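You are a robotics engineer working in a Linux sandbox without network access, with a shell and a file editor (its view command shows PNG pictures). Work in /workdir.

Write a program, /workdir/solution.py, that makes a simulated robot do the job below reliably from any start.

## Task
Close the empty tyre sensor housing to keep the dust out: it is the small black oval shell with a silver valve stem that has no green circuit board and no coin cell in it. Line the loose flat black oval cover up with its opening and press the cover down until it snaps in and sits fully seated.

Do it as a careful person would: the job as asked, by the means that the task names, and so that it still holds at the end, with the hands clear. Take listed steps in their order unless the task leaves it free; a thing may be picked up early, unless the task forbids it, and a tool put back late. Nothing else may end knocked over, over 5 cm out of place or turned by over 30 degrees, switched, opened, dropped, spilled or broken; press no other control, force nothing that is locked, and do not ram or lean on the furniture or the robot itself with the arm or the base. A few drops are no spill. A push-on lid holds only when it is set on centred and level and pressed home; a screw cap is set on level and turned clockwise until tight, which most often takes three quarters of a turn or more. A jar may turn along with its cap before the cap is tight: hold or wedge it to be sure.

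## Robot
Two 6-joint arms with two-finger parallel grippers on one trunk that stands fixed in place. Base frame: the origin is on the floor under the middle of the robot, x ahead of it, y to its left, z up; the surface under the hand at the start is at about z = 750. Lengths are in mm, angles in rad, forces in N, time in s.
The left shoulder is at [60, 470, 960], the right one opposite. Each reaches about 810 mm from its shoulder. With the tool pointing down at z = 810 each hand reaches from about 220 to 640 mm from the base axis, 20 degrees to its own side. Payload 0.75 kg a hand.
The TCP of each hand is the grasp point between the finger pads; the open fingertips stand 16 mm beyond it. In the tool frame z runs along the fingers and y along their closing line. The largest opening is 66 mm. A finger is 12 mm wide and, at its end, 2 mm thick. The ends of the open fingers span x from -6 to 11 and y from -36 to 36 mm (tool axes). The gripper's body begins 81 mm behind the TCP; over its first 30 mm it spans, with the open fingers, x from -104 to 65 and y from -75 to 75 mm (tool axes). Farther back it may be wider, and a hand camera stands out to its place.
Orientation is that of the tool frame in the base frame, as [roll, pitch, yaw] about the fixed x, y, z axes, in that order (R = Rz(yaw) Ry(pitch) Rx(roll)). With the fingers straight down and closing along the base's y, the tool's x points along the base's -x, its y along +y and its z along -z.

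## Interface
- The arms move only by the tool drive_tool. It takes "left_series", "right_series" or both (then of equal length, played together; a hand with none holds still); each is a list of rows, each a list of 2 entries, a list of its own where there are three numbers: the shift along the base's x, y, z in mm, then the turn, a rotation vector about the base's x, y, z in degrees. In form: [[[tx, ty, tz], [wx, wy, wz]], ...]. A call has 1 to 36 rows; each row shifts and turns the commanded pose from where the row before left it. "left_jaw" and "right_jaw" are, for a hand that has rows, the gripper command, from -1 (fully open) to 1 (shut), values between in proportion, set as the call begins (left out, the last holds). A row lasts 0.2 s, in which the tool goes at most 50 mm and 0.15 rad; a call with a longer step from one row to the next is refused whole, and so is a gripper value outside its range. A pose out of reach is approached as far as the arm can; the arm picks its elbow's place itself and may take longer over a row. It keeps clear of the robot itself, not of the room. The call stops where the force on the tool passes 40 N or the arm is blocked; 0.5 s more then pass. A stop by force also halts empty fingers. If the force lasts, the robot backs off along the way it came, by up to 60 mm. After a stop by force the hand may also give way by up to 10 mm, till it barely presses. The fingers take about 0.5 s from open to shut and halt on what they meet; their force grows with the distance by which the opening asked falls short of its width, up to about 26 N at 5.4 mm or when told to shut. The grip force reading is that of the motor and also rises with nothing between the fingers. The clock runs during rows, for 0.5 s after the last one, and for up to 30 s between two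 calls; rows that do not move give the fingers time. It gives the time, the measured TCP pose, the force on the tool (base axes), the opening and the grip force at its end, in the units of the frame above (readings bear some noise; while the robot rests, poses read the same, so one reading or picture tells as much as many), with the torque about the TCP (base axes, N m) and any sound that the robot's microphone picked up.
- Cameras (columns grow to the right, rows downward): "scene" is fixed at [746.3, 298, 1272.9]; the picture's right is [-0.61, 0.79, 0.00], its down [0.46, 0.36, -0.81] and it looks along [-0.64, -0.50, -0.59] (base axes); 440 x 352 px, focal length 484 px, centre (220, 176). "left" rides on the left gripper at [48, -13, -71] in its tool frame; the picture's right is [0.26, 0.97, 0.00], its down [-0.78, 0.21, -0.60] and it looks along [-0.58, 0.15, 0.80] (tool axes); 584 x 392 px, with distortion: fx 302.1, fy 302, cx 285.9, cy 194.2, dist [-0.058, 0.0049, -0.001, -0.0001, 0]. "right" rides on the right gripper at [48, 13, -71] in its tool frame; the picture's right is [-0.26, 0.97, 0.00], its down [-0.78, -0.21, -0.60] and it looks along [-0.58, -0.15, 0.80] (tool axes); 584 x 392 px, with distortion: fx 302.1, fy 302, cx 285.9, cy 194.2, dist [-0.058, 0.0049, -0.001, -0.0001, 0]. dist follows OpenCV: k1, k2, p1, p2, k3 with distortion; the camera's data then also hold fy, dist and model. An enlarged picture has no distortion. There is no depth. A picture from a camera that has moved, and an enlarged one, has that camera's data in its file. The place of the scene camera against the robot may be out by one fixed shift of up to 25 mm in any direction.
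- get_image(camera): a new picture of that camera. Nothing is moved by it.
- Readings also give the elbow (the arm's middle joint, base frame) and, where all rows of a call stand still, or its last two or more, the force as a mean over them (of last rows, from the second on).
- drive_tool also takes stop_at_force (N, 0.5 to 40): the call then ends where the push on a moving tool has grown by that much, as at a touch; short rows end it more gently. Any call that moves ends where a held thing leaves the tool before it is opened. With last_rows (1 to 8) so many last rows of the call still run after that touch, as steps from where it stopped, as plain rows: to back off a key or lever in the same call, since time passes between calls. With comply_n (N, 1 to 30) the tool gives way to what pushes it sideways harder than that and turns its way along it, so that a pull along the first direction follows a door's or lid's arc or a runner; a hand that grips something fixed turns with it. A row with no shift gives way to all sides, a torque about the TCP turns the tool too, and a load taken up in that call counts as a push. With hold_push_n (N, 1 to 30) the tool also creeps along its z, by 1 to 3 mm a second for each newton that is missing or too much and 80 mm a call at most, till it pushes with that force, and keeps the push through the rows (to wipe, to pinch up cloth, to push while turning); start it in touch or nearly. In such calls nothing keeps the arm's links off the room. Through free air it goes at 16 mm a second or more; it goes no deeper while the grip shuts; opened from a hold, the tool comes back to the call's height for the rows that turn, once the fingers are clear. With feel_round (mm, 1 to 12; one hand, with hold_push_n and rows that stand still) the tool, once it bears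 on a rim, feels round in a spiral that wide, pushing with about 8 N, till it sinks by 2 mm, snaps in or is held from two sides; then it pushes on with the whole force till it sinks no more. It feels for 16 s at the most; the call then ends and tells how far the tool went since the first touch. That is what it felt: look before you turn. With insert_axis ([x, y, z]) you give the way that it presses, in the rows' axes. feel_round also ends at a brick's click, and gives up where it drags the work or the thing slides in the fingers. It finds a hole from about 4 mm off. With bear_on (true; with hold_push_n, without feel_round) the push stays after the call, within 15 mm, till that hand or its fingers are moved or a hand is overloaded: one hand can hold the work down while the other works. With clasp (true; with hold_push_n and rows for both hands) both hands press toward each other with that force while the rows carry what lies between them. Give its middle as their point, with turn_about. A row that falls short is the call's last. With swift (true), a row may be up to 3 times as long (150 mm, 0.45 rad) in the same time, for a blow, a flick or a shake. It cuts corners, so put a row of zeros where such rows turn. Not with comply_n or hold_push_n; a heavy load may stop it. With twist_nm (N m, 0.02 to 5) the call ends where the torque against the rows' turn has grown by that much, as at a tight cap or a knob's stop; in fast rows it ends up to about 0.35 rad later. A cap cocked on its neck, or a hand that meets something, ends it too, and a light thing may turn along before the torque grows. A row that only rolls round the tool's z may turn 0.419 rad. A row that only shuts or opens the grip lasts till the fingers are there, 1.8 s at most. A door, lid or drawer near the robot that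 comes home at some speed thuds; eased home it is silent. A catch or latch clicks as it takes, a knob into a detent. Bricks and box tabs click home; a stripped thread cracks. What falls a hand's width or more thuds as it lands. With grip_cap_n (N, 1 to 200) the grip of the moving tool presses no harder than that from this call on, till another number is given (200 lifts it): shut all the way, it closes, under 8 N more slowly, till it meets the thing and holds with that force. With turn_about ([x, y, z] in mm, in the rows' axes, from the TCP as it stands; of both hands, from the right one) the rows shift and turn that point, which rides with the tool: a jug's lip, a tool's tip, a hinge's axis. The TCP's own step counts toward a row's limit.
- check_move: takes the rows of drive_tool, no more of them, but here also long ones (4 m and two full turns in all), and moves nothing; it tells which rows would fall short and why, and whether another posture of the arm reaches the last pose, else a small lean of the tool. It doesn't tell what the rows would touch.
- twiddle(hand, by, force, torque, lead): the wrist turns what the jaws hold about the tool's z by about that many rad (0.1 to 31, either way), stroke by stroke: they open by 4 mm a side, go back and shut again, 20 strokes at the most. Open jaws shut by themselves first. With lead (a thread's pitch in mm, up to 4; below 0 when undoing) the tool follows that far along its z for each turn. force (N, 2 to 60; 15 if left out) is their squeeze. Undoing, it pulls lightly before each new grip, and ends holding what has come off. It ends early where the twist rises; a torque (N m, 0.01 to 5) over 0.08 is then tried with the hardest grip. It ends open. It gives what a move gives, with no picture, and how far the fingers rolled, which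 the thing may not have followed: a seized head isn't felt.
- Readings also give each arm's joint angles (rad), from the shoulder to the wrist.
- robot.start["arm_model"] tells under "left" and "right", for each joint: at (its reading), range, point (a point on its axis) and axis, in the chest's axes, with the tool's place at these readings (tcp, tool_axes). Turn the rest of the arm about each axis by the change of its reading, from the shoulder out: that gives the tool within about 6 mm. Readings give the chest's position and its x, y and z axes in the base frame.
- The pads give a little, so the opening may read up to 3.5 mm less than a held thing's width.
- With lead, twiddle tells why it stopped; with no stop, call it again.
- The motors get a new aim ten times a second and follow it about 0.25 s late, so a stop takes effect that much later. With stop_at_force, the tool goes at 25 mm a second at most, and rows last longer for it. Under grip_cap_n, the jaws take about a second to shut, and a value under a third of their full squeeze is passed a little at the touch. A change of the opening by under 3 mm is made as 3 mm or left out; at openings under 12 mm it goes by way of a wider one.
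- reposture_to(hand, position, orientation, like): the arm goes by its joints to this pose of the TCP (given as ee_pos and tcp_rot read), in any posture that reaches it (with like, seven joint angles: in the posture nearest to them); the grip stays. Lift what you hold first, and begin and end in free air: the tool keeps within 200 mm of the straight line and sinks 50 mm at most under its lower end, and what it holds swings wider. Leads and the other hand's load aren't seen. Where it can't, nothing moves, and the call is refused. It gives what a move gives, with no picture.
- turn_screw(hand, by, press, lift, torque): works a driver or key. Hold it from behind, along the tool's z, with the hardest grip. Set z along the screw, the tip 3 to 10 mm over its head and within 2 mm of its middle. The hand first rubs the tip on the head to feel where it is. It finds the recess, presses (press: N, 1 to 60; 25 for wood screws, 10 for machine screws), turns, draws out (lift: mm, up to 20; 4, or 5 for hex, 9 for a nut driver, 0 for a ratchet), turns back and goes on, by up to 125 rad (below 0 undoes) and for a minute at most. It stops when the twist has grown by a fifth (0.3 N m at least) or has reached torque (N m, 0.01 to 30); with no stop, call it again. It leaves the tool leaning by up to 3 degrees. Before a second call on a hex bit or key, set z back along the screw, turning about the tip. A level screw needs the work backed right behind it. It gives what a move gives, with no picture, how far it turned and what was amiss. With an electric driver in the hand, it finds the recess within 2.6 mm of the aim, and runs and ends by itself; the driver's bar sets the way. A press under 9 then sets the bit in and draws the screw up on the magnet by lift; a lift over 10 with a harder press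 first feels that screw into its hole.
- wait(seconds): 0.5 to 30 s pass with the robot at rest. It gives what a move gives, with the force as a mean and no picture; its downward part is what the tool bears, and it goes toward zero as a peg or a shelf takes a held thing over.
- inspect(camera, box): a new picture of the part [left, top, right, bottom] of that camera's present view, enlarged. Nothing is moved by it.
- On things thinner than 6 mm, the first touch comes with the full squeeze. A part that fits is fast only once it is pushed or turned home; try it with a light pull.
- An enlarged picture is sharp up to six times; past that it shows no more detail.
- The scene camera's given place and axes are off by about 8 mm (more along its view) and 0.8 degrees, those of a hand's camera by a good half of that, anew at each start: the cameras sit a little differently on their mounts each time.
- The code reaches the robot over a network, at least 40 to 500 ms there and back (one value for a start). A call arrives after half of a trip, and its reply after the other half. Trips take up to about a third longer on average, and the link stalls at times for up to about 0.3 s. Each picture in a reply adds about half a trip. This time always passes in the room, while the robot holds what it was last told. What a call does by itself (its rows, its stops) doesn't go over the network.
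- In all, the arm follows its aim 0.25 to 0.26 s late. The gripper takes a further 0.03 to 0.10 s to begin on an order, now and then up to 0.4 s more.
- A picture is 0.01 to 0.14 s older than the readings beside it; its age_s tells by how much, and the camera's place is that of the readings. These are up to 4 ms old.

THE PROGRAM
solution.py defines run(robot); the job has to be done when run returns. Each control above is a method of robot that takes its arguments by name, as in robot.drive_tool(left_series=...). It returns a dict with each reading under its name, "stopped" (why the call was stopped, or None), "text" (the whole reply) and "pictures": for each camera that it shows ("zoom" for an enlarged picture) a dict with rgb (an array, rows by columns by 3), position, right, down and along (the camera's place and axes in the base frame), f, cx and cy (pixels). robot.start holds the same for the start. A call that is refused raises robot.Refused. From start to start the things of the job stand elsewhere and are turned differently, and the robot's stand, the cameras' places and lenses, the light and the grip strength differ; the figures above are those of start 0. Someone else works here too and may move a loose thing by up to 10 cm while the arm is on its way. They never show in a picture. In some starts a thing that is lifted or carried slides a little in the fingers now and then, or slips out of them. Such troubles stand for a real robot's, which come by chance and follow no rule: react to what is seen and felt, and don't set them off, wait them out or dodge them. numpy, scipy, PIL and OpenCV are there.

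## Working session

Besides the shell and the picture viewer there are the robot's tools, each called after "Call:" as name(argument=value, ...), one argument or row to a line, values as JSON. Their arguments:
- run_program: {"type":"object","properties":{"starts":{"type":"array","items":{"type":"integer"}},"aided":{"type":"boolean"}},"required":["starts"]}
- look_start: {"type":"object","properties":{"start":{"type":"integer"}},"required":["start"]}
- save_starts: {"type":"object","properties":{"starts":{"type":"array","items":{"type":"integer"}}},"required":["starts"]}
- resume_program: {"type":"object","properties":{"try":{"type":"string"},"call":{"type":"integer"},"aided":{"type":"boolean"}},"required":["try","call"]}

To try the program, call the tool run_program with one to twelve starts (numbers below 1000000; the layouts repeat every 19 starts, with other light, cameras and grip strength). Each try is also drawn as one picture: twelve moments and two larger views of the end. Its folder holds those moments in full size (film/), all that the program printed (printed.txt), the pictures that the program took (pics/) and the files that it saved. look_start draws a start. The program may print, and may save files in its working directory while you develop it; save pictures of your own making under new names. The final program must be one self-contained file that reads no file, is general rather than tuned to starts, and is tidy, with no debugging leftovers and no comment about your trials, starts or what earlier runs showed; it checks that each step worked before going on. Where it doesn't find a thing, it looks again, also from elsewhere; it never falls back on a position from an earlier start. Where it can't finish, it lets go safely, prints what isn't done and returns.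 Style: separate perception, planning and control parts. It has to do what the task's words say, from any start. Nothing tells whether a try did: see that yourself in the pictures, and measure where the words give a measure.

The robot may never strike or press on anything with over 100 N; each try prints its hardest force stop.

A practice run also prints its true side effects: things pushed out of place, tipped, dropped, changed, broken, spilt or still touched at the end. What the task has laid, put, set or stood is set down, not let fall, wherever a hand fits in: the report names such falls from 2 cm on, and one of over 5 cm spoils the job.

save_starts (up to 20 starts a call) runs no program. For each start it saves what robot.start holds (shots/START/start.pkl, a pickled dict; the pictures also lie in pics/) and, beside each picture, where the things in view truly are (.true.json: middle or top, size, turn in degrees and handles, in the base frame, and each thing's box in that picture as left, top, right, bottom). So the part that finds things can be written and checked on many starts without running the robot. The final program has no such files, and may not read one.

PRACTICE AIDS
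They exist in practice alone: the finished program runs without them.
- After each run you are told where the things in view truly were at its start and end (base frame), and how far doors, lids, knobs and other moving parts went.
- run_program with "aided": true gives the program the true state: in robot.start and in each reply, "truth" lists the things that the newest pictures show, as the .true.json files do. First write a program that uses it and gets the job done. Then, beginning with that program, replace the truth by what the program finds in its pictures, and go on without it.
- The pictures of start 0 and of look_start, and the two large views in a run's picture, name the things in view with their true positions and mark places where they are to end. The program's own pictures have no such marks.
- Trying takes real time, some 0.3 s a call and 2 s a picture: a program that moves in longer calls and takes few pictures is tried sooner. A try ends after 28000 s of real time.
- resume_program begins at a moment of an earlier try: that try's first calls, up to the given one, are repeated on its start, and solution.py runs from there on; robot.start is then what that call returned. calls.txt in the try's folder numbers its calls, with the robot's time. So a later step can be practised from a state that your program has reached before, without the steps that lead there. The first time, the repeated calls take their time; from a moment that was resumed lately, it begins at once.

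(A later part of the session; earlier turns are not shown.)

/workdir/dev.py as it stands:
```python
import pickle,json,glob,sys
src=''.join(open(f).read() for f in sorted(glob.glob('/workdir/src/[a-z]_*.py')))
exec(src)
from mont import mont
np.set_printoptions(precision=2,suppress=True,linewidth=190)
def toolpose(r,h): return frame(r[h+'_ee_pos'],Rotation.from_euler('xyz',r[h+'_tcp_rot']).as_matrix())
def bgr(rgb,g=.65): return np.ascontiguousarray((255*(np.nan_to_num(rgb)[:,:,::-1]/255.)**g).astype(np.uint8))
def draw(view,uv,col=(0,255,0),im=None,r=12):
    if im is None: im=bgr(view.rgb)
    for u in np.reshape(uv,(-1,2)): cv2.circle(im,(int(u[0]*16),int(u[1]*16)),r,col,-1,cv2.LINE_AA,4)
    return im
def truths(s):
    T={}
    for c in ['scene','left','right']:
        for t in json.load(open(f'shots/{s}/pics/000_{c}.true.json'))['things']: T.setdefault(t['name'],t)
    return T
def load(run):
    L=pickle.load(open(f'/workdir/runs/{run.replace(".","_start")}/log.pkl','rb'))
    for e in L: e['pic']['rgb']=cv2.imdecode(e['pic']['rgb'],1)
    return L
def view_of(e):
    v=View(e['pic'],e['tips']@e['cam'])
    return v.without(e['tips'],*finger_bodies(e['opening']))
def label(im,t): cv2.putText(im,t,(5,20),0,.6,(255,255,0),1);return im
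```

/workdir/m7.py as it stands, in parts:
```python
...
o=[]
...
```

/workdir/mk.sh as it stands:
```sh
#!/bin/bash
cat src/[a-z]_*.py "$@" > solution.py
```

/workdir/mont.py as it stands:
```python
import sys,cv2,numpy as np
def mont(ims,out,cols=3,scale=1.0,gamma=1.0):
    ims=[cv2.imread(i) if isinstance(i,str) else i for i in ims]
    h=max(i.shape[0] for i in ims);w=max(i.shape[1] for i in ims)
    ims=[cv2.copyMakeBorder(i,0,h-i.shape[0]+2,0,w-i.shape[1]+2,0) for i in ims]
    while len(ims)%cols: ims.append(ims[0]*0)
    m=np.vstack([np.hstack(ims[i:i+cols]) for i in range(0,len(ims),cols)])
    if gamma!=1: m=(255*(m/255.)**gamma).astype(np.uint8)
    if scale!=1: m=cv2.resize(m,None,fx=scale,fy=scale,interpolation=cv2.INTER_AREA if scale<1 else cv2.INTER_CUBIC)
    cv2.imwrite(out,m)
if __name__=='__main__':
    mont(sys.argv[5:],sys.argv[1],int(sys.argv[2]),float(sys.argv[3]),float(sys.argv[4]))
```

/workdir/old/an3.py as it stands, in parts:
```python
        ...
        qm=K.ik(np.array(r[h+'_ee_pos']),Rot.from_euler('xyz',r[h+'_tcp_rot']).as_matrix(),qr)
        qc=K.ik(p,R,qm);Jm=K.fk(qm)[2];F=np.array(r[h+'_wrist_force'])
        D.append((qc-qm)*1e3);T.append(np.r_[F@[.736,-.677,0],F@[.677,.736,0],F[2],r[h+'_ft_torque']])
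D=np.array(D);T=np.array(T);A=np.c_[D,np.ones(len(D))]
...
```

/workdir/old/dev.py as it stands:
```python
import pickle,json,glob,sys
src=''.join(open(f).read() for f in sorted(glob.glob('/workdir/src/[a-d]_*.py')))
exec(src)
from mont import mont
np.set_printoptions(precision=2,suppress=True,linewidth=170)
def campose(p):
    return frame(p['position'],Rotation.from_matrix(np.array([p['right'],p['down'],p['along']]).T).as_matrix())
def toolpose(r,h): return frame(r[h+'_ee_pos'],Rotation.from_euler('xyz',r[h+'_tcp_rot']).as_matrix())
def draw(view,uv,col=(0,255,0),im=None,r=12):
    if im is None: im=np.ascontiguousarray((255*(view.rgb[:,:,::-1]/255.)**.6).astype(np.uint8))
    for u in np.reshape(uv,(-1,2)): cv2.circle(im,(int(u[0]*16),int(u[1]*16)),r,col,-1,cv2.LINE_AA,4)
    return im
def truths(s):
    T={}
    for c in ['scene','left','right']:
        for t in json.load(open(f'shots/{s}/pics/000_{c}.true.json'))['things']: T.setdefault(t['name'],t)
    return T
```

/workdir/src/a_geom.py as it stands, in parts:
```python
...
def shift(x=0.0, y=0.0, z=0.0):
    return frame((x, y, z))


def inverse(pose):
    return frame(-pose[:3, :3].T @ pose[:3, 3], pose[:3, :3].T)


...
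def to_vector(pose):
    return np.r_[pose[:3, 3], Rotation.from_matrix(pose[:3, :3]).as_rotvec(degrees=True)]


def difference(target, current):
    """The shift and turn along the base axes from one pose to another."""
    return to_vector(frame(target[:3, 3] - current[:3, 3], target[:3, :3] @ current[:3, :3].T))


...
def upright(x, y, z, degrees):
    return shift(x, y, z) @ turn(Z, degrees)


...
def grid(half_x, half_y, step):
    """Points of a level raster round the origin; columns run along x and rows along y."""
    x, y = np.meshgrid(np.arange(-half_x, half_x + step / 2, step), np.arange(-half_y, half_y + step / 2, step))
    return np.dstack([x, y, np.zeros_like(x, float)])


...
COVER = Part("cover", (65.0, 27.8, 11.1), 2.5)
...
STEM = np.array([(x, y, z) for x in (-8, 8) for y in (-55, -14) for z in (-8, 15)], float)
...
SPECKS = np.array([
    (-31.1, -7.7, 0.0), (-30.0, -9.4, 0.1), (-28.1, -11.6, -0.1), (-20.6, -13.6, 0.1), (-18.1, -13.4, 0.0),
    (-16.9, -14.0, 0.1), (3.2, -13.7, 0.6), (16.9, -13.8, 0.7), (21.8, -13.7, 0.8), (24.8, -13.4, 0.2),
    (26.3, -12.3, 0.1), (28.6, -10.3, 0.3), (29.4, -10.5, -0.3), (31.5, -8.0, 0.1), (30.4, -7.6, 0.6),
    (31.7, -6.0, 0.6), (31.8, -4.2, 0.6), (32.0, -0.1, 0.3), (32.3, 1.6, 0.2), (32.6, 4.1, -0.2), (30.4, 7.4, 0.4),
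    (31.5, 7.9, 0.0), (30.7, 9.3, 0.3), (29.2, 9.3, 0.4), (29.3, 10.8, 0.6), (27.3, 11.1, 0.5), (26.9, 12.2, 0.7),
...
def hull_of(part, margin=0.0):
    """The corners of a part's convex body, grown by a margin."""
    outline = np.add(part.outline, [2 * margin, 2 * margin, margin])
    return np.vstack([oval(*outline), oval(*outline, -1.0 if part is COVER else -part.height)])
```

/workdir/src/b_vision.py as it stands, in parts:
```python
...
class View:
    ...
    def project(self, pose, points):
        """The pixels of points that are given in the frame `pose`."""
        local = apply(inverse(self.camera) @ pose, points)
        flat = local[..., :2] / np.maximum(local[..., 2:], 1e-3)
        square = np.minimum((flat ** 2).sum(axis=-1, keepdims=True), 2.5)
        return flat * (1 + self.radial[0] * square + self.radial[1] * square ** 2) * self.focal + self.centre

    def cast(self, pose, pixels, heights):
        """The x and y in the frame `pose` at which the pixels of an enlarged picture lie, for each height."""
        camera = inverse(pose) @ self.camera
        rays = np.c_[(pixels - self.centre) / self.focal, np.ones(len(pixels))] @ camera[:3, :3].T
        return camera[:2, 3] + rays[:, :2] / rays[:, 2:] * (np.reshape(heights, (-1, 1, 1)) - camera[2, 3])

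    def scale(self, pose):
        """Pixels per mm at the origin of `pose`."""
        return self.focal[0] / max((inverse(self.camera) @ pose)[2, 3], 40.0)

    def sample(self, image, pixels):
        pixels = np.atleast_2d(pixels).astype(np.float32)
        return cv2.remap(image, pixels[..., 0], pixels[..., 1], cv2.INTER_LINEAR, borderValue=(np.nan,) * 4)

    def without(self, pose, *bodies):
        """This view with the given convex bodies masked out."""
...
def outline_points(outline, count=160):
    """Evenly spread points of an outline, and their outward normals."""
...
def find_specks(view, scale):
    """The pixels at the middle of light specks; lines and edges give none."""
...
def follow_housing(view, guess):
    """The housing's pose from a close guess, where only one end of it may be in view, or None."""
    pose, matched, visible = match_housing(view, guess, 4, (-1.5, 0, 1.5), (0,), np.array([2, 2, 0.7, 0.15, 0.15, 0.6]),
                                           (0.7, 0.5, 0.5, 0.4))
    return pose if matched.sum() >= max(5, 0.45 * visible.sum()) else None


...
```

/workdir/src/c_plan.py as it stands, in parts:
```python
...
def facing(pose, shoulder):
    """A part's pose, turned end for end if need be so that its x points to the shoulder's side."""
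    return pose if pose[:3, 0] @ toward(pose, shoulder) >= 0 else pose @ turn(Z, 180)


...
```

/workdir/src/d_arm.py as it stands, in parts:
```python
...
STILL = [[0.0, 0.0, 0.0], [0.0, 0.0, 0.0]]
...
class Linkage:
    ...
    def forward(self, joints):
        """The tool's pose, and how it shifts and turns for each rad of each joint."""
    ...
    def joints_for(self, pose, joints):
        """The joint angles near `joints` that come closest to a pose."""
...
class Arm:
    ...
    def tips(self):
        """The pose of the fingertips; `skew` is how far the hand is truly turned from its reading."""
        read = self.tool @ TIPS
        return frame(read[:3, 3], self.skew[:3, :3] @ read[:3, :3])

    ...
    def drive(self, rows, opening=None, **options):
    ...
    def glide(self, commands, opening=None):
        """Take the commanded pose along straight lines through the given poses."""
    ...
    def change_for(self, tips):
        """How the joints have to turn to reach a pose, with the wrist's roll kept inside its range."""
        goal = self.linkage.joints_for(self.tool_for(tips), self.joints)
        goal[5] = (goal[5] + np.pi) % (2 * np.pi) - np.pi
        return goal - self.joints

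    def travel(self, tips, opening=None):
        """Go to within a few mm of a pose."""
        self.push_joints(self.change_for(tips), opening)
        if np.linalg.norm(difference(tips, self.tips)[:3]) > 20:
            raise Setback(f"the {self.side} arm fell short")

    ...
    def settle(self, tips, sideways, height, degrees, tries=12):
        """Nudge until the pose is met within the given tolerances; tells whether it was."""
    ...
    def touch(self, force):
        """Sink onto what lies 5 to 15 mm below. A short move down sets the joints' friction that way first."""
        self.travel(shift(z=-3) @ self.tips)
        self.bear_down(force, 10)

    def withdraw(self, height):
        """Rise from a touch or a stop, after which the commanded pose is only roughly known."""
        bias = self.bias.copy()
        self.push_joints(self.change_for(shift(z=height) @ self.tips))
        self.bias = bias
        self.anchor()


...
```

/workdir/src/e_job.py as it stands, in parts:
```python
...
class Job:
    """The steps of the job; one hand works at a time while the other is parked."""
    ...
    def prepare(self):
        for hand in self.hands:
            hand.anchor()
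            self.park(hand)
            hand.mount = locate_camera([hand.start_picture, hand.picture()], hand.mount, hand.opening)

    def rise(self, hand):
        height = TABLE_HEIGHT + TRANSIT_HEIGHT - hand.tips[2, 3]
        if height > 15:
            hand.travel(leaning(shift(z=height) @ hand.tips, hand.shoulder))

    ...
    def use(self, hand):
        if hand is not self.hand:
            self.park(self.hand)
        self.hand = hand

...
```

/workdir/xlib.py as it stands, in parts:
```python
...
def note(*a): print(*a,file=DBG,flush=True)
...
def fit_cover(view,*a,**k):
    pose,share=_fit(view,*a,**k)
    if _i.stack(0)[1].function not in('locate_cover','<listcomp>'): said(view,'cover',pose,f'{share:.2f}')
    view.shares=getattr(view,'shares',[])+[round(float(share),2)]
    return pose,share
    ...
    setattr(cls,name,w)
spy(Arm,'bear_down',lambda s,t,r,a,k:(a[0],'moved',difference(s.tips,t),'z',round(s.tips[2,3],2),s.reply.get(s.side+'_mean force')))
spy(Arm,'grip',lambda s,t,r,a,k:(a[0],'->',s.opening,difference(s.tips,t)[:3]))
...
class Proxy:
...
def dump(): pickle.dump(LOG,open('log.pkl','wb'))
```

```bash
cd /workdir; for s in 3 10 2; do echo == $s; cat runs/028_start$s/res.txt runs/028_start$s/printed.txt; done
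```

```text
== 3
l 200 2 0 before [-0.3  1.7] op 27.5 [(752.0, 2)] 26.9 31.1 held [-17.4  -0.6   1.9  -2.3   0.8   0.7] [-17.4  -0.3   1.3  -1.1  -1.2  -0.4] gap 1.7 
      LAND [ 0.23  0.07 -0.08] fell -1.0 hand [-0.02 -0.   -0.11] 0.97
l 200 4 0 before [-0.1  1.9] op 28.2 [(752.0, 0)] 26.9 30.9 held [-16.7  -0.4   1.3  -0.5   1.    0. ] [-16.4  -0.4   1.8  -0.    0.6   0.1] gap 4.4 
      LAND [ 0.22  0.11 -0.16] fell -3.7 hand [-0.21 -0.13 -0.2 ] 0.99
l 200 2 6 before [0.5 1.5] op 27.5 [(752.0, 1)] 26.9 31.8 held [-16.1  -0.4   1.4   1.    0.5  -0.2] [-16.   -0.3   1.7   1.1   0.2  -0.1] gap 2.3 
      LAND [ 0.55  0.24 -0.08] fell -1.8 hand [-0.72 -0.59 -0.12] 0.99
l 200 4 6 before [0.4 1.4] op 28.2 [(752.0, 0)] 27.2 31.6 held [-15.7   0.2   1.5   0.9   1.6  -2.5] [-15.5   0.2   2.    1.1   1.1  -2.1] gap 4.3 
      LAND [0.12 0.13 0.09] fell -4.1 hand [ 0.58  0.64 -0.5 ] 0.99
l 15 2 0 before [1.1 1.7] op 27.5 [(752.0, 1)] 27.2 15.7 held [-17.8  -0.2   0.4  -0.   -2.6  -0.6] [-17.5  -0.3   0.4  -0.   -4.4  -0.2] gap 1.8 
      LAND [ 0.05 -0.03 -0.14] fell -1.4 hand [-0.3  -0.21  0.29] 0.99
(15, 4, 0) Setback('the left arm stopped in row 3 (left hand): the held thing left the tool; the commanded pose is now the measured one')
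l 200 2 0 before [-2.3  1.7] op 28.5 [(752.0, 1)] 27.2 31.8 held [-18.8  -1.3   1.6   0.6   1.4   3.3] [-18.4  -0.4   1.2   0.4  -1.5   0.3] gap 2.6 
      LAND [ 0.27 -0.02 -0.02] fell -1.6 hand [ 0.02 -0.09  0.1 ] 0.99
l 200 4 0 before [0.1 1.6] op 27.8 [(752.0, 0)] 26.9 30.3 held [-16.8  -0.5   1.7   0.2   0.7   0.9] [-16.7  -0.2   0.2  -0.6  -2.3  -0.4] gap 4.0 
      LAND [ 0.18 -0.08 -0.02] fell -2.0 hand [-0.1  -0.01  0.  ] 0.99
l 200 2 6 before [0.  1.9] op 28.2 [(752.0, 0)] 26.9 31.3 held [-16.3  -0.3   1.5  -0.4   0.5  -0.5] [-16.2  -0.2   1.9  -0.3   0.2  -0.4] gap 1.5 
      LAND [ 0.18 -0.15 -0.08] fell -1.3 hand [-0.06 -0.31  0.3 ] 0.99
(200, 4, 6) Setback('the left arm stopped in row 3 (left hand): the held thing left the tool; the commanded pose is now the measured one')
l 15 2 0 before [-0.2  1.8] op 28.2 [(752.0, 0)] 27.2 15.9 held [-18.2  -0.2   1.4  -0.6   1.1  -0.7] [-18.   -0.3   1.3  -0.7  -0.1  -0.2] gap 2.1 
      LAND [ 0.15 -0.13 -0.1 ] fell -1.0 hand [-0.28 -0.21  0.31] 0.99
(15, 4, 0) Setback('the cover sits badly in the fingers')
Traceback (most recent call last):
  File "solution.py", line 1089, in run
    try: cycle(j,first,*cfg);first=False
         ~~~~~^^^^^^^^^^^^^^
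  File "solution.py", line 1066, in cycle
    hand.withdraw(20);j.measure_hold();h=lambda:to_vector(hand.held).round(1)
                      ~~~~~~~~~~~~~~^^
  File "solution.py", line 839, in measure_hold
    raise Setback("the cover sits badly in the fingers")
<run_path>.Setback: the cover sits badly in the fingers

During handling of the above exception, another exception occurred:

Traceback (most recent call last):
  File "solution.py", line 1091, in run
    res(cfg,repr(e));hand.withdraw(30);hand.held=None;hand.grip(50);first=True
                     ~~~~~~~~~~~~~^^^^
  File "solution.py", line 1020, in w
    r=f(self,*a,**k);note('   ',name,*after(self,t0,r,a,k));return r
  File "solution.py", line 686, in withdraw
    self.push_joints(self.change_for(shift(z=height) @ self.tips))
    ~~~~~~~~~~~~~~~~^^^^^^^^^^^^^^^^^^^^^^^^^^^^^^^^^^^^^^^^^^^^^^
  File "solution.py", line 627, in push_joints
    self.glide([self.linkage.forward(joints + lead)[0] for joints in way], opening)
    ~~~~~~~~~~^^^^^^^^^^^^^^^^^^^^^^^^^^^^^^^^^^^^^^^^^^^^^^^^^^^^^^^^^^^^^^^^^^^^^
  File "solution.py", line 618, in glide
    self.drive(rows[first:first + 36], opening)
    ~~~~~~~~~~^^^^^^^^^^^^^^^^^^^^^^^^^^^^^^^^^
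  File "solution.py", line 606, in drive
    raise Setback(f"the {self.side} arm {self.reply['stopped']}")
<run_path>.Setback: the left arm stopped in row 3 (left hand): the held thing left the tool; the commanded pose is now the measured one

== 10
l 200 2 0 before [-0.4  2.5] op 27.7 [(752.0, 1)] 27.1 26.3 held [-16.6   0.1   2.   -0.1   0.5  -0. ] [-16.5   0.2   2.   -0.2  -0.7  -0. ] gap 2.1 
      LAND [ 0.17 -0.07  0.09] fell -1.6 hand [-0.03 -0.2   0.1 ] 1.0
l 200 4 0 before [-0.2  2.4] op 28.4 [(752.0, 0)] 27.1 28.3 held [-15.3   0.4   1.9   0.3   0.9  -0.6] [-15.3   0.4   2.1   0.1   0.7  -0.6] gap 4.0 
      LAND [ 0.28 -0.09  0.14] fell -3.5 hand [ 0.09 -0.34  0.11] 1.0
l 200 2 6 before [-1.5  2.5] op 27.7 [(752.0, 0)] 27.1 27.0 held [-17.7   0.4   1.9  -0.2   0.5  -0.9] [-17.6   0.3   1.3  -0.3  -0.8  -0.2] gap 1.5 
      LAND [ 0.36 -0.1   0.05] fell -0.3 hand [ 0.18 -0.16 -0.1 ] 1.0
l 200 4 6 before [0.6 2.3] op 27.7 [(752.0, 0)] 27.1 27.3 held [-16.7   0.2   1.7  -0.1   0.7   0.1] [-16.6   0.2   1.7  -0.4  -0.4  -0.1] gap 4.1 
      LAND [ 0.39 -0.08  0.48] fell -3.6 hand [0.11 0.02 0.1 ] 0.99
l 15 2 0 before [0.2 2.2] op 27.7 [(751.0, 0)] 27.4 12.9 held [-16.    0.2   1.6  -0.2   0.2  -0.4] [-16.    0.2   1.8  -0.3   0.2  -0.2] gap 1.9 
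      LAND [-0.2  -0.16  0.1 ] fell -1.3 hand [-0.46 -0.33  0.4 ] 0.99
l 15 4 0 before [-0.7  2.3] op 27.7 [(752.0, 0)] 27.4 13.4 held [-16.9   0.2   1.9  -0.3  -0.1   0. ] [-16.9   0.2   1.9  -0.4  -0.2  -0.1] gap 3.9 
      LAND [ 0.24 -0.03  0.01] fell -3.4 hand [ 0.1  -0.02  0.  ] 0.99
l 200 2 0 before [0.  2.6] op 28.1 [(752.0, 0)] 27.1 27.0 held [-18.    0.3   1.8  -0.8  -0.1  -0.1] [-18.    0.3   2.   -0.8  -0.2  -0.2] gap 2.1 
      LAND [ 0.2  -0.08  0.11] fell -1.4 hand [ 0.08 -0.11  0.1 ] 0.99
l 200 4 0 before [1.7 2.3] op 27.7 [(752.0, 0)] 27.1 26.8 held [-15.4   0.2   1.8  -0.3   0.2   0. ] [-15.4   0.2   0.9  -0.4  -2.1  -0.2] gap 3.9 
      LAND [0.35 0.06 0.09] fell -2.4 hand [-0.03  0.27 -0.1 ] 0.99
l 200 2 6 before [-1.5  2.7] op 27.7 [(752.0, 0)] 27.1 27.0 held [-17.1  -0.1   1.7  -0.2   0.8   1.1] [-17.1  -0.1   2.   -0.3   0.5   1. ] gap 2.2 
      LAND [ 0.48 -0.19 -0.03] fell -1.6 hand [ 0.4  -0.29  0.  ] 0.99
l 200 4 6 before [-0.3  2.4] op 28.4 [(751.0, 0)] 27.1 26.1 held [-18.1   0.6   2.3  -1.5   0.3  -1.4] [-18.    0.6   2.6  -1.7   0.   -1.4] gap 4.4 
      LAND [ 0.17 -0.49  0.09] fell -4.4 hand [-0.23 -0.7   0.32] 1.0
l 15 2 0 before [-0.   2.3] op 28.1 [(752.0, 0)] 27.4 13.6 held [-15.6   0.1   1.8  -0.5   0.4   0. ] [-15.6   0.2   1.5  -0.9  -1.5  -0.1] gap 2.0 
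      LAND [ 0.25 -0.02  0.05] fell -1.1 hand [ 0.08 -0.12  0.  ] 0.99
l 15 4 0 before [0.6 2.4] op 27.7 [(752.0, 0)] 27.4 12.4 held [-15.4   0.1   2.   -0.5   0.2   0.6] [-15.4   0.1   2.1  -0.4   0.1   0.5] gap 3.6 
      LAND [-0.05 -0.04  0.06] fell -3.2 hand [-0.25 -0.08 -0.01] 1.0
== 2
l 200 2 0 before [-0.6  3. ] op 27.8 [(751.0, 0)] 27.1 21.8 held [-17.2  -0.3   1.9  -0.1   0.8   1.1] [-17.1  -0.2   2.3   0.1   0.6   1.1] gap 2.3 
      LAND [ 0.08 -0.27 -0.12] fell -1.7 hand [-0.09 -0.3   0.3 ] 0.99
l 200 4 0 before [-0.1  3. ] op 29.6 [(751.0, 0)] 27.1 23.9 held [-16.7  -0.4   2.5  -0.6   0.3   1.4] [-16.6  -0.4   2.7  -0.5   0.1   1.3] gap 3.9 
      LAND [ 0.34  0.09 -0.14] fell -3.6 hand [-0.1 -0.1  0.3] 0.98
l 200 2 6 before [0.2 2.7] op 27.9 [(752.0, 1)] 27.1 23.2 held [-16.2  -0.3   2.    0.6   0.6   0.9] [-16.1  -0.2   2.3   0.6   0.2   0.8] gap 1.8 
      LAND [ 0.28  0.15 -0.08] fell -1.3 hand [-0.07  0.1   0.31] 0.98
l 200 4 6 before [0.2 3.1] op 30.7 [(751.0, 0)] 26.9 24.0 held [-17.3  -0.2   2.9  -1.2   0.4   0.8] [-17.3  -0.2   3.1  -0.8   0.1   1. ] gap 4.5 
      LAND [ 0.17 -0.09 -0.3 ] fell -4.8 hand [-0.29 -0.2   0.41] 0.98
l 15 2 0 before [1.5 2.9] op 27.8 [(751.0, 0)] 27.3 13.2 held [-14.4  -0.1   2.1  -0.    0.5   0.6] [-14.3  -0.1   2.4  -0.1   0.3   0.6] gap 1.9 
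      LAND [ 0.09 -0.19  0.  ] fell -1.3 hand [-0.09 -0.2   0.1 ] 1.0
l 15 4 0 before [0.7 3.1] op 29.4 [(751.0, 0)] 27.4 14.2 held [-16.1  -0.2   2.7  -0.5   0.8   0.8] [-16.1  -0.2   2.9  -0.1   0.7   0.8] gap 3.3 
      LAND [ 0.25 -0.01 -0.04] fell -3.3 hand [-0.1 -0.1  0.1] 0.99
l 200 2 0 before [-0.2  3. ] op 27.6 [(752.0, 3)] 27.1 22.9 held [-17.9   0.5   2.4  -2.9   1.4  -1.9] [-17.7   0.5   2.9  -2.6   1.   -1.6] gap 2.5 
      LAND [ 0.11  0.   -0.03] fell -2.1 hand [-0.1  -0.02  0.1 ] 0.99
l 200 4 0 before [1.6 3. ] op 34.1 [(751.0, 0)] 26.9 24.0 held [-15.1   0.2   3.   -3.1   0.5  -1. ] [-14.9   0.1   3.5  -2.6   0.   -0.7] gap 4.0 
      LAND [ 0.34  0.09 -0.17] fell -4.5 hand [-0.   -0.01 -0.1 ] 0.99
l 200 2 6 before [0.7 2.7] op 27.8 [(752.0, 0)] 26.9 22.2 held [-16.1   0.1   2.3  -0.6   0.3  -0.1] [-16.1   0.1   2.4  -0.5   0.2  -0.1] gap 2.1 
      LAND [ 0.29  0.11 -0.01] fell -1.8 hand [ 0.1  0.1 -0. ] 0.98
l 200 4 6 before [-0.3  3. ] op 33.1 [(751.0, 0)] 27.1 24.2 held [-17.4   0.4   3.8   0.1   1.6  -1.6] [-17.1   0.3   4.3   0.7   1.5  -1.4] gap 4.0 
      LAND [ 0.26  0.01 -0.12] fell -4.8 hand [-0.09 -0.2   0.4 ] 0.99
l 15 2 0 before [0.3 3. ] op 28.6 [(752.0, 0)] 27.3 14.1 held [-16.7   0.3   2.2  -0.9   0.8  -1.1] [-16.5   0.3   2.5  -0.5   0.7  -1. ] gap 2.2 
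      LAND [ 0.19 -0.14 -0.04] fell -1.9 hand [-0.1  -0.2   0.11] 1.0
l 15 4 0 before [-0.   3.1] op 33.1 [(751.0, 0)] 27.8 13.5 held [-18.3   1.4   2.3  -1.7   1.   -4.9] [-18.2   1.4   2.6  -1.6   0.8  -4.7] gap 3.7 
      LAND [ 0.18 -0.09  0.1 ] fell -3.1 hand [-0.   -0.09  0.2 ] 0.99
```

```bash
cd /workdir; cat > t13.py <<'EOF'
from dev import *
L=load(sys.argv[1]);o=[]
for i in eval(sys.argv[2]):
    e=L[i];im=bgr(e['pic']['rgb'],.55);print(im.shape,e['pic']['f']);o.append(im)
mont(o,'v/a.png',2,1.3)
EOF
python3 t13.py 026.10 45,47,50,51
```

```text
(391, 584, 3) 582.6
(391, 584, 3) 554.4
(391, 584, 3) 547.0
(391, 584, 3) 597.6
```

View /workdir/v/a.png

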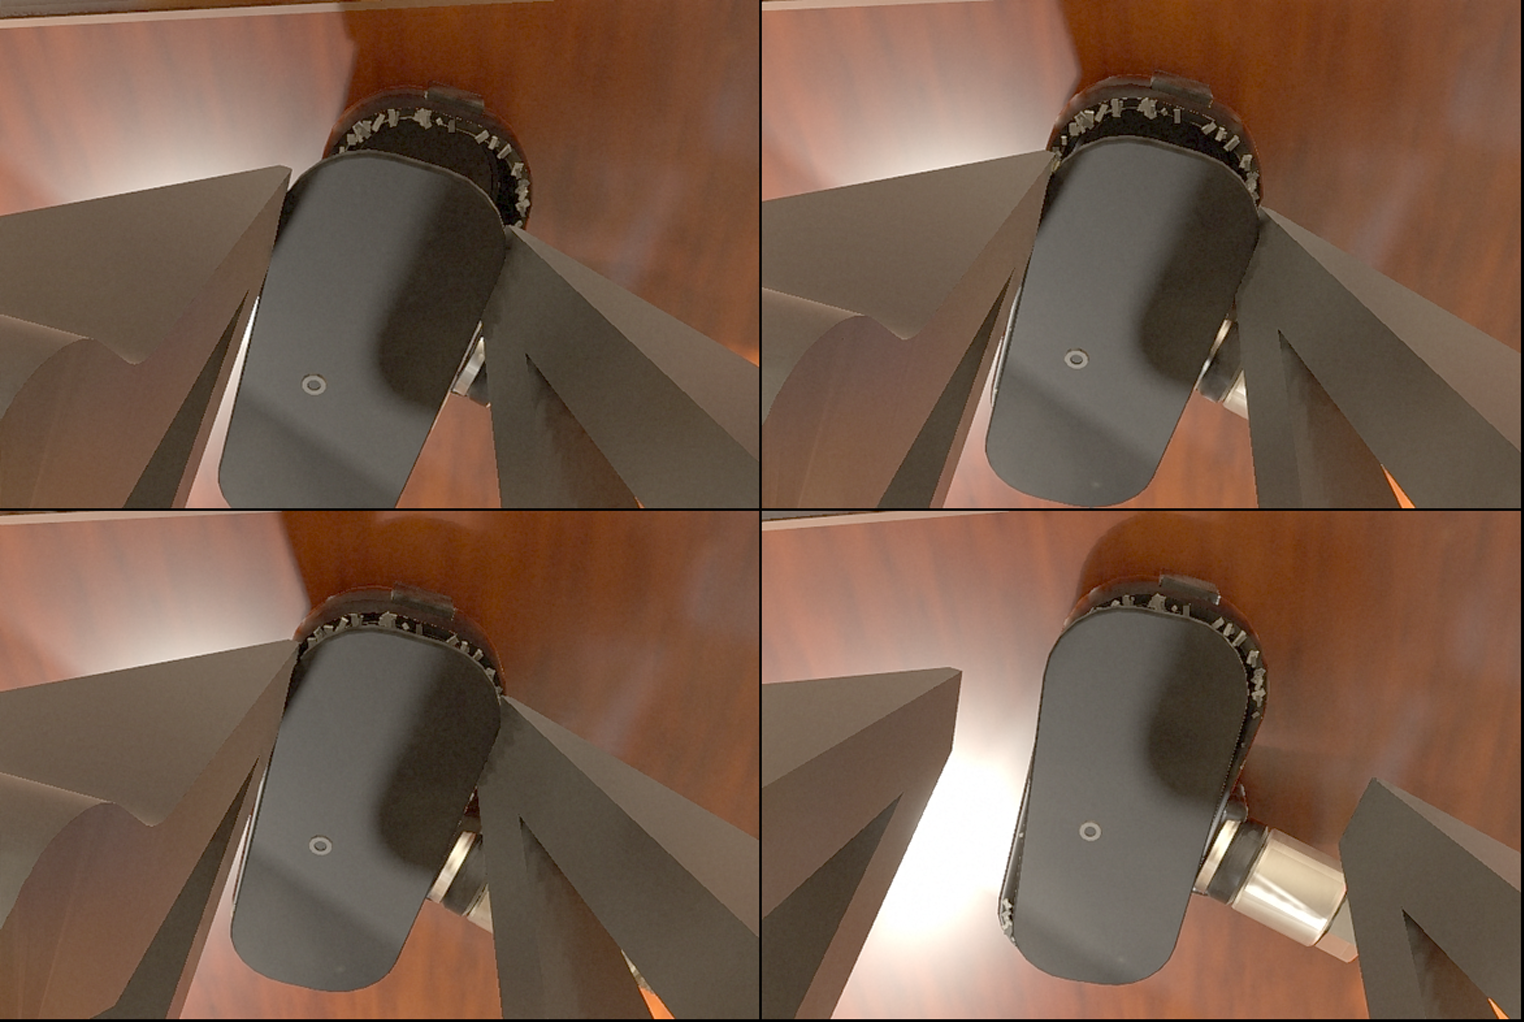

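```bash
cd /workdir; cat > t14.py <<'EOF'
from dev import *
L=load('026.10');o=[]
for i in [24,25,44,45,46,47,48,49,50,51,52,53,54]:
    e=L[i];v=view_of(e);H=e['poses']['housing']
    v=v.without(H,STEM*[1,1,.5]+[0,-3,-3]) if 0 else v
    if e['held'] is not None:
        g=e['tips']@e['held'];pose,share=fit_cover(v,g,[3,.5,1,1.5,5,2],(5,3,1.5,.7,.5));ref=e['tips']
    else:
        Hf=facing(H,e['tips']@shift(100))
        g=Hf@shift(z=2.6);pose,share=fit_cover(v,g,[2,2,.3,.3,.3,3],(4,3,1.5,.7,.5))
        h=follow_housing(v.without(pose,hull_of(COVER,.5)),H);ref=Hf if h is None else facing(h,e['tips']@shift(100));print(h is not None,end=' ')
    print(i,round(share,2),to_vector(inverse(ref)@pose))
    im=label(bgr(e['pic']['rgb']),str(i));draw(v,v.project(pose,outline_points(COVER.outline,50)[0]),im=im,r=16);o.append(im)
mont(o[:4]+o[8:],'v/a.png',3,.85)
EOF
python3 t14.py
```

```text
24 0.89 [-19.93   0.12  -0.75   0.34 -10.84  -0.18]
25 0.74 [-18.64  -0.04  -0.67   5.66 -14.38   3.  ]
44 0.88 [-23.15   0.22   2.4   -1.46  -1.01  -0.94]
45 0.78 [-21.68   0.22   2.73  -0.54  -6.87  -0.08]
46 0.69 [-22.65   0.38   2.68  -0.99  -3.28  -0.91]
47 0.82 [-23.51   0.29   1.89  -2.54  -0.94  -1.2 ]
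48 0.86 [-22.75   0.48   3.17  -2.73  -1.93  -1.67]
49 0.85 [-23.17   0.21   2.34  -2.07  -0.99  -1.41]
50 0.79 [-22.     0.75   4.54  -3.86  -3.56  -2.46]
True 51 0.81 [-0.32  0.11  3.33  0.32 -0.87  4.85]
True 52 0.89 [-0.56  0.23  3.06 -0.07 -0.53  5.05]
False 53 0.8 [ 4.22 -0.75  2.49  0.2  -0.83  8.88]
False 54 0.9 [ 4.42  0.21  2.04 -0.1  -0.59  8.84]
```

View /workdir/v/a.png

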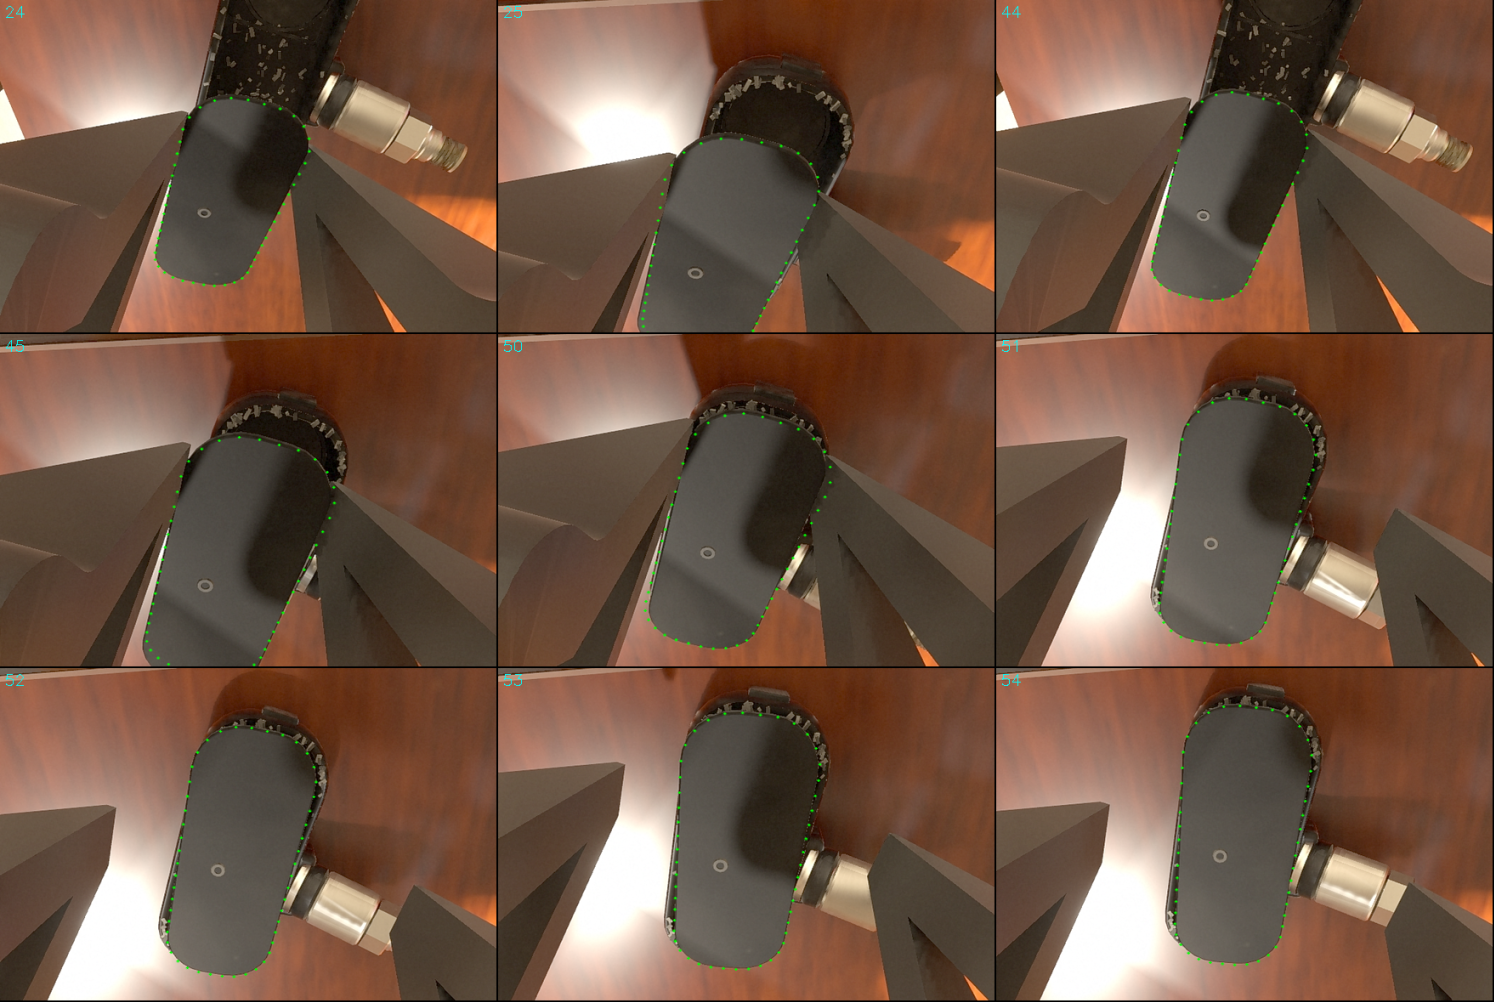

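```bash
cd /workdir; cat > t13.py <<'EOF'
from dev import *
L=load(sys.argv[1]);o=[]
for i in eval(sys.argv[2]):
    e=L[i];im=bgr(e['pic']['rgb'],.55);v=view_of(e);H=e['poses']['housing']
    draw(v,v.project(H,SPECKS[SPECKS[:,2]>-4]),im=im,r=14,col=(255,255,0));o.append(im)
mont(o,'v/a.png',2,1.3)
EOF
python3 t13.py 026.3 34,35,36,37; grep -n "^\[3[4-7]\]" -A3 runs/026_start3/dbg.txt | grep -v truth | cut -c1-180
```

```text
103:[34] c96 r line_up hous 57/64 rel [  3.01 -19.09 -29.09  -7.69   6.78 176.  ] abs [ 384.8 -102.5  759.3] -37.6 [1.1 0.4]
105-    travel r [ 392. -108.  785.] 144 err [-0.1 -0.   0.6  0.   0.2  0. ]
106:[35] c98 r line_up hous 62/64 rel [ 13.53  -3.5  -24.83  -6.95   5.67 178.34] abs [ 383.8 -100.1  759.9] -37.5 [-0.2  0.3]
107:[36] c99 r measure_hold<line_ cove 1.00 rel [-21.03   0.55   1.76  -3.14  -4.53  -1.59] abs [ 408.9 -121.   789.2] 142.3 [ 0.5 -0.1]
109-    travel r [367. -88. 782.] 144 err [-0.6 -1.1 -1.9  0.1  0.3  0.1]
--
116:[37] c107 r follow<line_up hous 2/13 rel [-20.56   3.49 -16.27  -6.93   5.06 178.22] abs [ 382.1 -103.6  759.8] -37.6 [ 0. -0.]
117-SETBACK the housing is not where it was
119-    withdraw 14 [-0.9  -1.14  9.41 -0.51  0.37 -0.05]
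```

View /workdir/v/a.png

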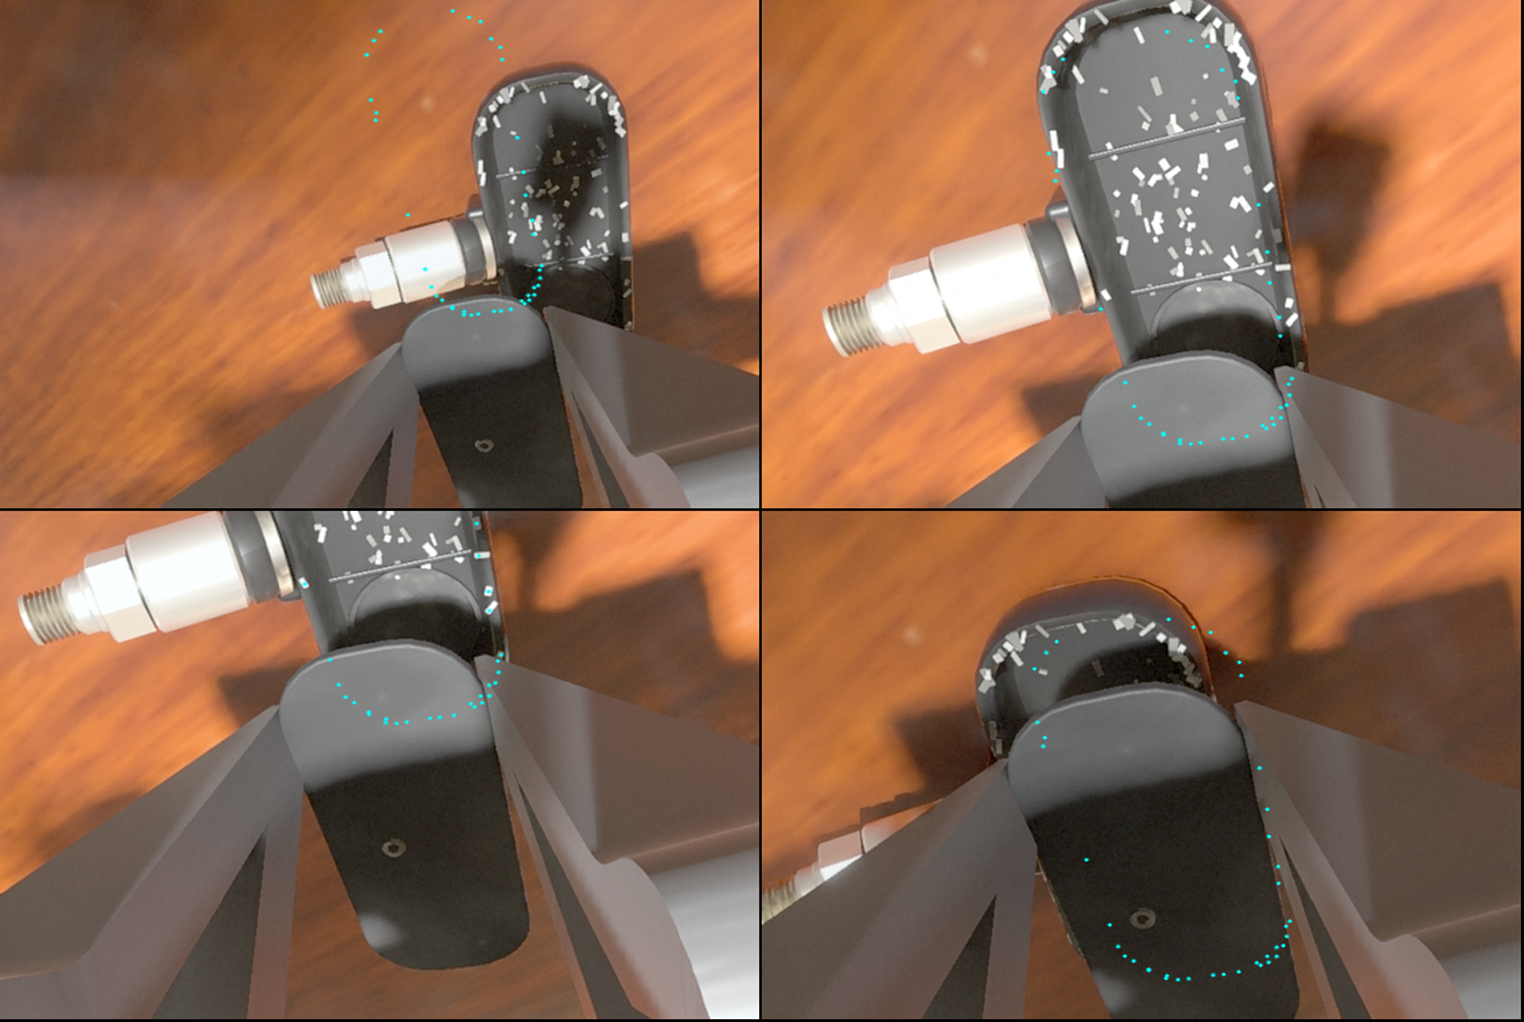

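```bash
cd /workdir; cat > t15.py <<'EOF'
from dev import *
o=[]
S=np.load('specks.npy');print(S.shape);print(S[(S[:,0]<-20)&(S[:,2]>-4)])
for run,i in [('026.3',35),('026.3',34),('026.10',43),('026.10',12)]:
    e=load(run)[i];v=view_of(e);H=[p for n,p in e['fits'] if n=='housing'][0]
    G=grid(36,18,.1)+[0,0,.3];im=bgr(v.sample(v.rgb,v.project(H,G)),.55)
    for p in SPECKS[SPECKS[:,2]>-4]: cv2.circle(im,(int((p[0]+36)*10),int((p[1]+18)*10)),2,(255,255,0),-1)
    for p in v.cast(H,find_specks(v,v.scale(H)),[.3])[0]: cv2.circle(im,(int((p[0]+36)*10),int((p[1]+18)*10)),5,(0,0,255),1)
    o.append(im)
mont(o,'v/a.png',2,1.0)
EOF
python3 t15.py
```

```text
(102, 4)
[[-20.61 -13.59   0.08   0.94]
 [-28.06 -11.62  -0.15   0.78]
 [-30.01  -9.39   0.13   0.91]
 [-31.13  -7.66  -0.01   0.81]
 [-32.19  -5.34   0.05   0.65]
 [-32.76  -2.98  -0.1    0.63]
 [-31.12   6.39   0.23   0.92]
 [-29.5    9.09   0.27   0.78]
 [-30.22  10.2    0.44   0.6 ]
 [-28.43  11.02   0.29   0.91]
 [-25.4   12.27   0.41   0.93]
 [-21.64  13.6   -0.1    0.89]
 [-23.68  13.73   0.34   0.91]]
```

View /workdir/v/a.png

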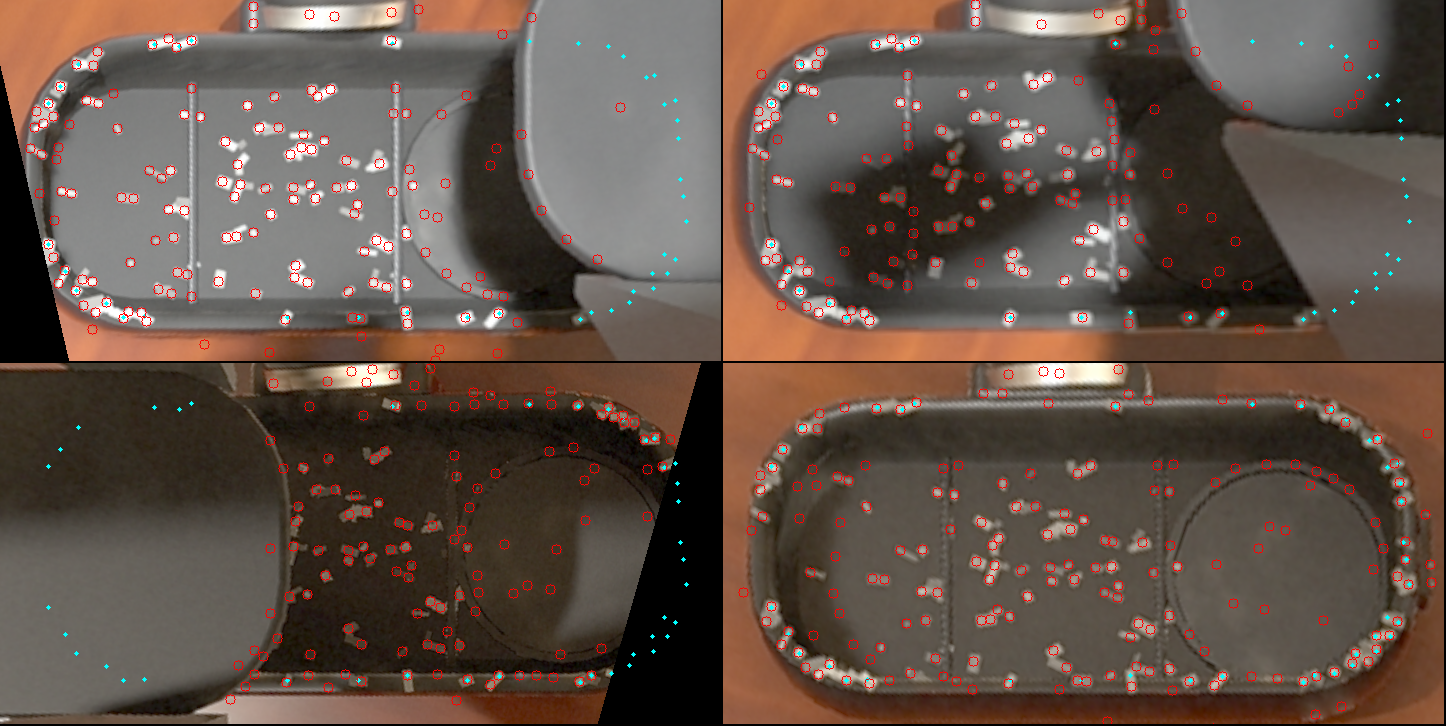

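```bash
cd /workdir; cat > x3.py <<'EOF'
D=[]
K=np.array([43,265,227,10,37,10.4])
def rec(h,tag):
    r=h.reply;q=h.joints;qc=h.linkage.joints_for(h.command,q)
    J=h.linkage.forward(q)[1];J=np.vstack([J[:3]/1000,np.radians(J[3:])])
    D.append(dict(tag=tag,side=h.side,q=q,qc=qc,J=J,F=np.array(r.get(h.side+'_mean force') or r[h.side+'_wrist_force']),T=np.array(r[h.side+'_ft_torque']),tips=h.tips,bias=h.bias.copy()))
def push(h,q0,F):
    J=h.linkage.forward(q0)[1];Jt=J[:3]+np.cross(np.radians(J[3:]).T,h.tips[:3,3]-h.tool[:3,3]).T
    tau=-F*Jt[2]/1000
    lead=h.bias+h.FRICTION*np.clip(tau/K/1e-3,-1,1)+tau/K
    h.glide([h.linkage.forward(q0+lead)[0]]);h.drive([STILL]*3)
def run(robot):
  robot=Proxy(robot)
  try:
    j=Job(robot);j.prepare()
    for h,pts in((j.hands[0],[(330,250),(400,0),(330,-40)]),(j.hands[1],[(330,-300),(470,-100),(350,0)])):
      j.use(h)
      for x,y in pts:
        g=facing(upright(x,y,800,0),h.shoulder)
        h.travel(shift(z=60)@g,0);h.travel(shift(z=-35)@g);h.touch(3);z=h.tips[2,3];h.withdraw(12)
        g[2,3]=z+5;h.settle(g,.5,1,.5);rec(h,'hover');g[2,3]=z
        q0=h.joints+h.change_for(g)
        for F in (2,4,8,12,16,20,24,16,8,2):
            push(h,q0,F);rec(h,F);note(h.side,x,y,F,D[-1]['F'],difference(h.tips,g))
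        h.travel(shift(z=20)@g);note('up',difference(h.tips,g));j.rise(h)
  except Exception as e: print(traceback.format_exc())
  finally: pickle.dump(D,open('D.pkl','wb'))
EOF
./mk.sh xlib.py x3.py
```

```text
(no output)
```

Call:
run_program(
  starts=[7],
  aided=true,
)

```text
start 7: the program ran to its end; ended at 314 s after 206 calls; force stops 0; side effects: none; picture: runs/029_start7/film.png
truly, at the start (base frame, mm): empty sensor housing middle [482.0, -4.0, 763.0], turned 31.0 degrees; valve nut middle [478.0, 9.0, 764.0], turned to 0.0 degrees (shut 0.0, open 720.0); sensor cover middle [450.0, 100.0, 751.0], turned -90.0 degrees; old coin cell middle [650.0, -156.0, 753.0], turned -77.0 degrees; spares box lid middle [670.0, 176.0, 898.0], turned to -0.0 degrees (shut 0.0, open 150.0); sensor board middle [656.0, -181.0, 753.0], turned -77.0 degrees; nail brush middle [540.0, 430.0, 767.0], turned -115.0 degrees; zip bag flap middle [676.0, -56.0, 752.0], turned to -0.0 degrees (shut 0.0, open 120.0); zip bag middle [687.0, -70.0, 753.0], turned -90.0 degrees; new coin cell middle [699.0, -85.0, 753.0], turned 28.0 degrees; spares box middle [672.0, 184.0, 825.0], turned -21.0 degrees; zip bag flap middle [716.0, -157.0, 752.0], turned to -0.0 degrees (shut 0.0, open 120.0); new coin cell middle [734.0, -137.0, 755.0], turned -66.0 degrees; zip bag middle [725.0, -171.0, 753.0], turned -90.0 degrees; zip bag middle [749.0, -123.0, 755.0], turned -90.0 degrees; new coin cell middle [738.0, -184.0, 753.0], turned -132.0 degrees
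truly, at the end (base frame, mm): empty sensor housing middle [482.0, -4.0, 763.0], turned 31.0 degrees; valve nut middle [478.0, 9.0, 764.0], turned to 0.0 degrees (shut 0.0, open 720.0); sensor cover middle [450.0, 100.0, 751.0], turned -90.0 degrees; lamp switch middle [333.0, 586.0, 786.0], slid to 12.0 (shut 0.0, open 12.0); zip bag flap middle [676.0, -56.0, 752.0], turned to -0.0 degrees (shut 0.0, open 120.0); nail brush middle [540.0, 430.0, 767.0], turned -115.0 degrees; old coin cell middle [650.0, -156.0, 753.0], turned -77.0 degrees; spares box lid middle [670.0, 176.0, 898.0], turned to -0.0 degrees (shut 0.0, open 150.0); spares box middle [672.0, 184.0, 825.0], turned -21.0 degrees
truly, parts that move: valve nut turns from 0 (shut) to 720 (open) degrees: 0 at the start, 0 to 0 on the way, 0 at the end; spares box lid turns from 0 (shut) to 150 (open) degrees: -0 at the start, -0 to -0 on the way, -0 at the end; zip bag flap turns from 0 (shut) to 120 (open) degrees: -0 at the start, -0 to -0 on the way, -0 at the end; zip bag flap turns from 0 (shut) to 120 (open) degrees: -0 at the start, -0 to -0 on the way, -0 at the end; lamp switch slides from 0 (shut) to 12 (open) mm: 12 at the start, 12 to 12 on the way, 12 at the end; tester button slides from 0 (shut) to 2 (open) mm: -0 at the start, -0 to -0 on the way, -0 at the end; zip bag flap turns from 0 (shut) to 120 (open) degrees: -0 at the start, -0 to -0 on the way, -0 at the end; parcel box lid turns from 0 (shut) to 150 (open) degrees: -0 at the start, -0 to -0 on the way, -0 at the end
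```

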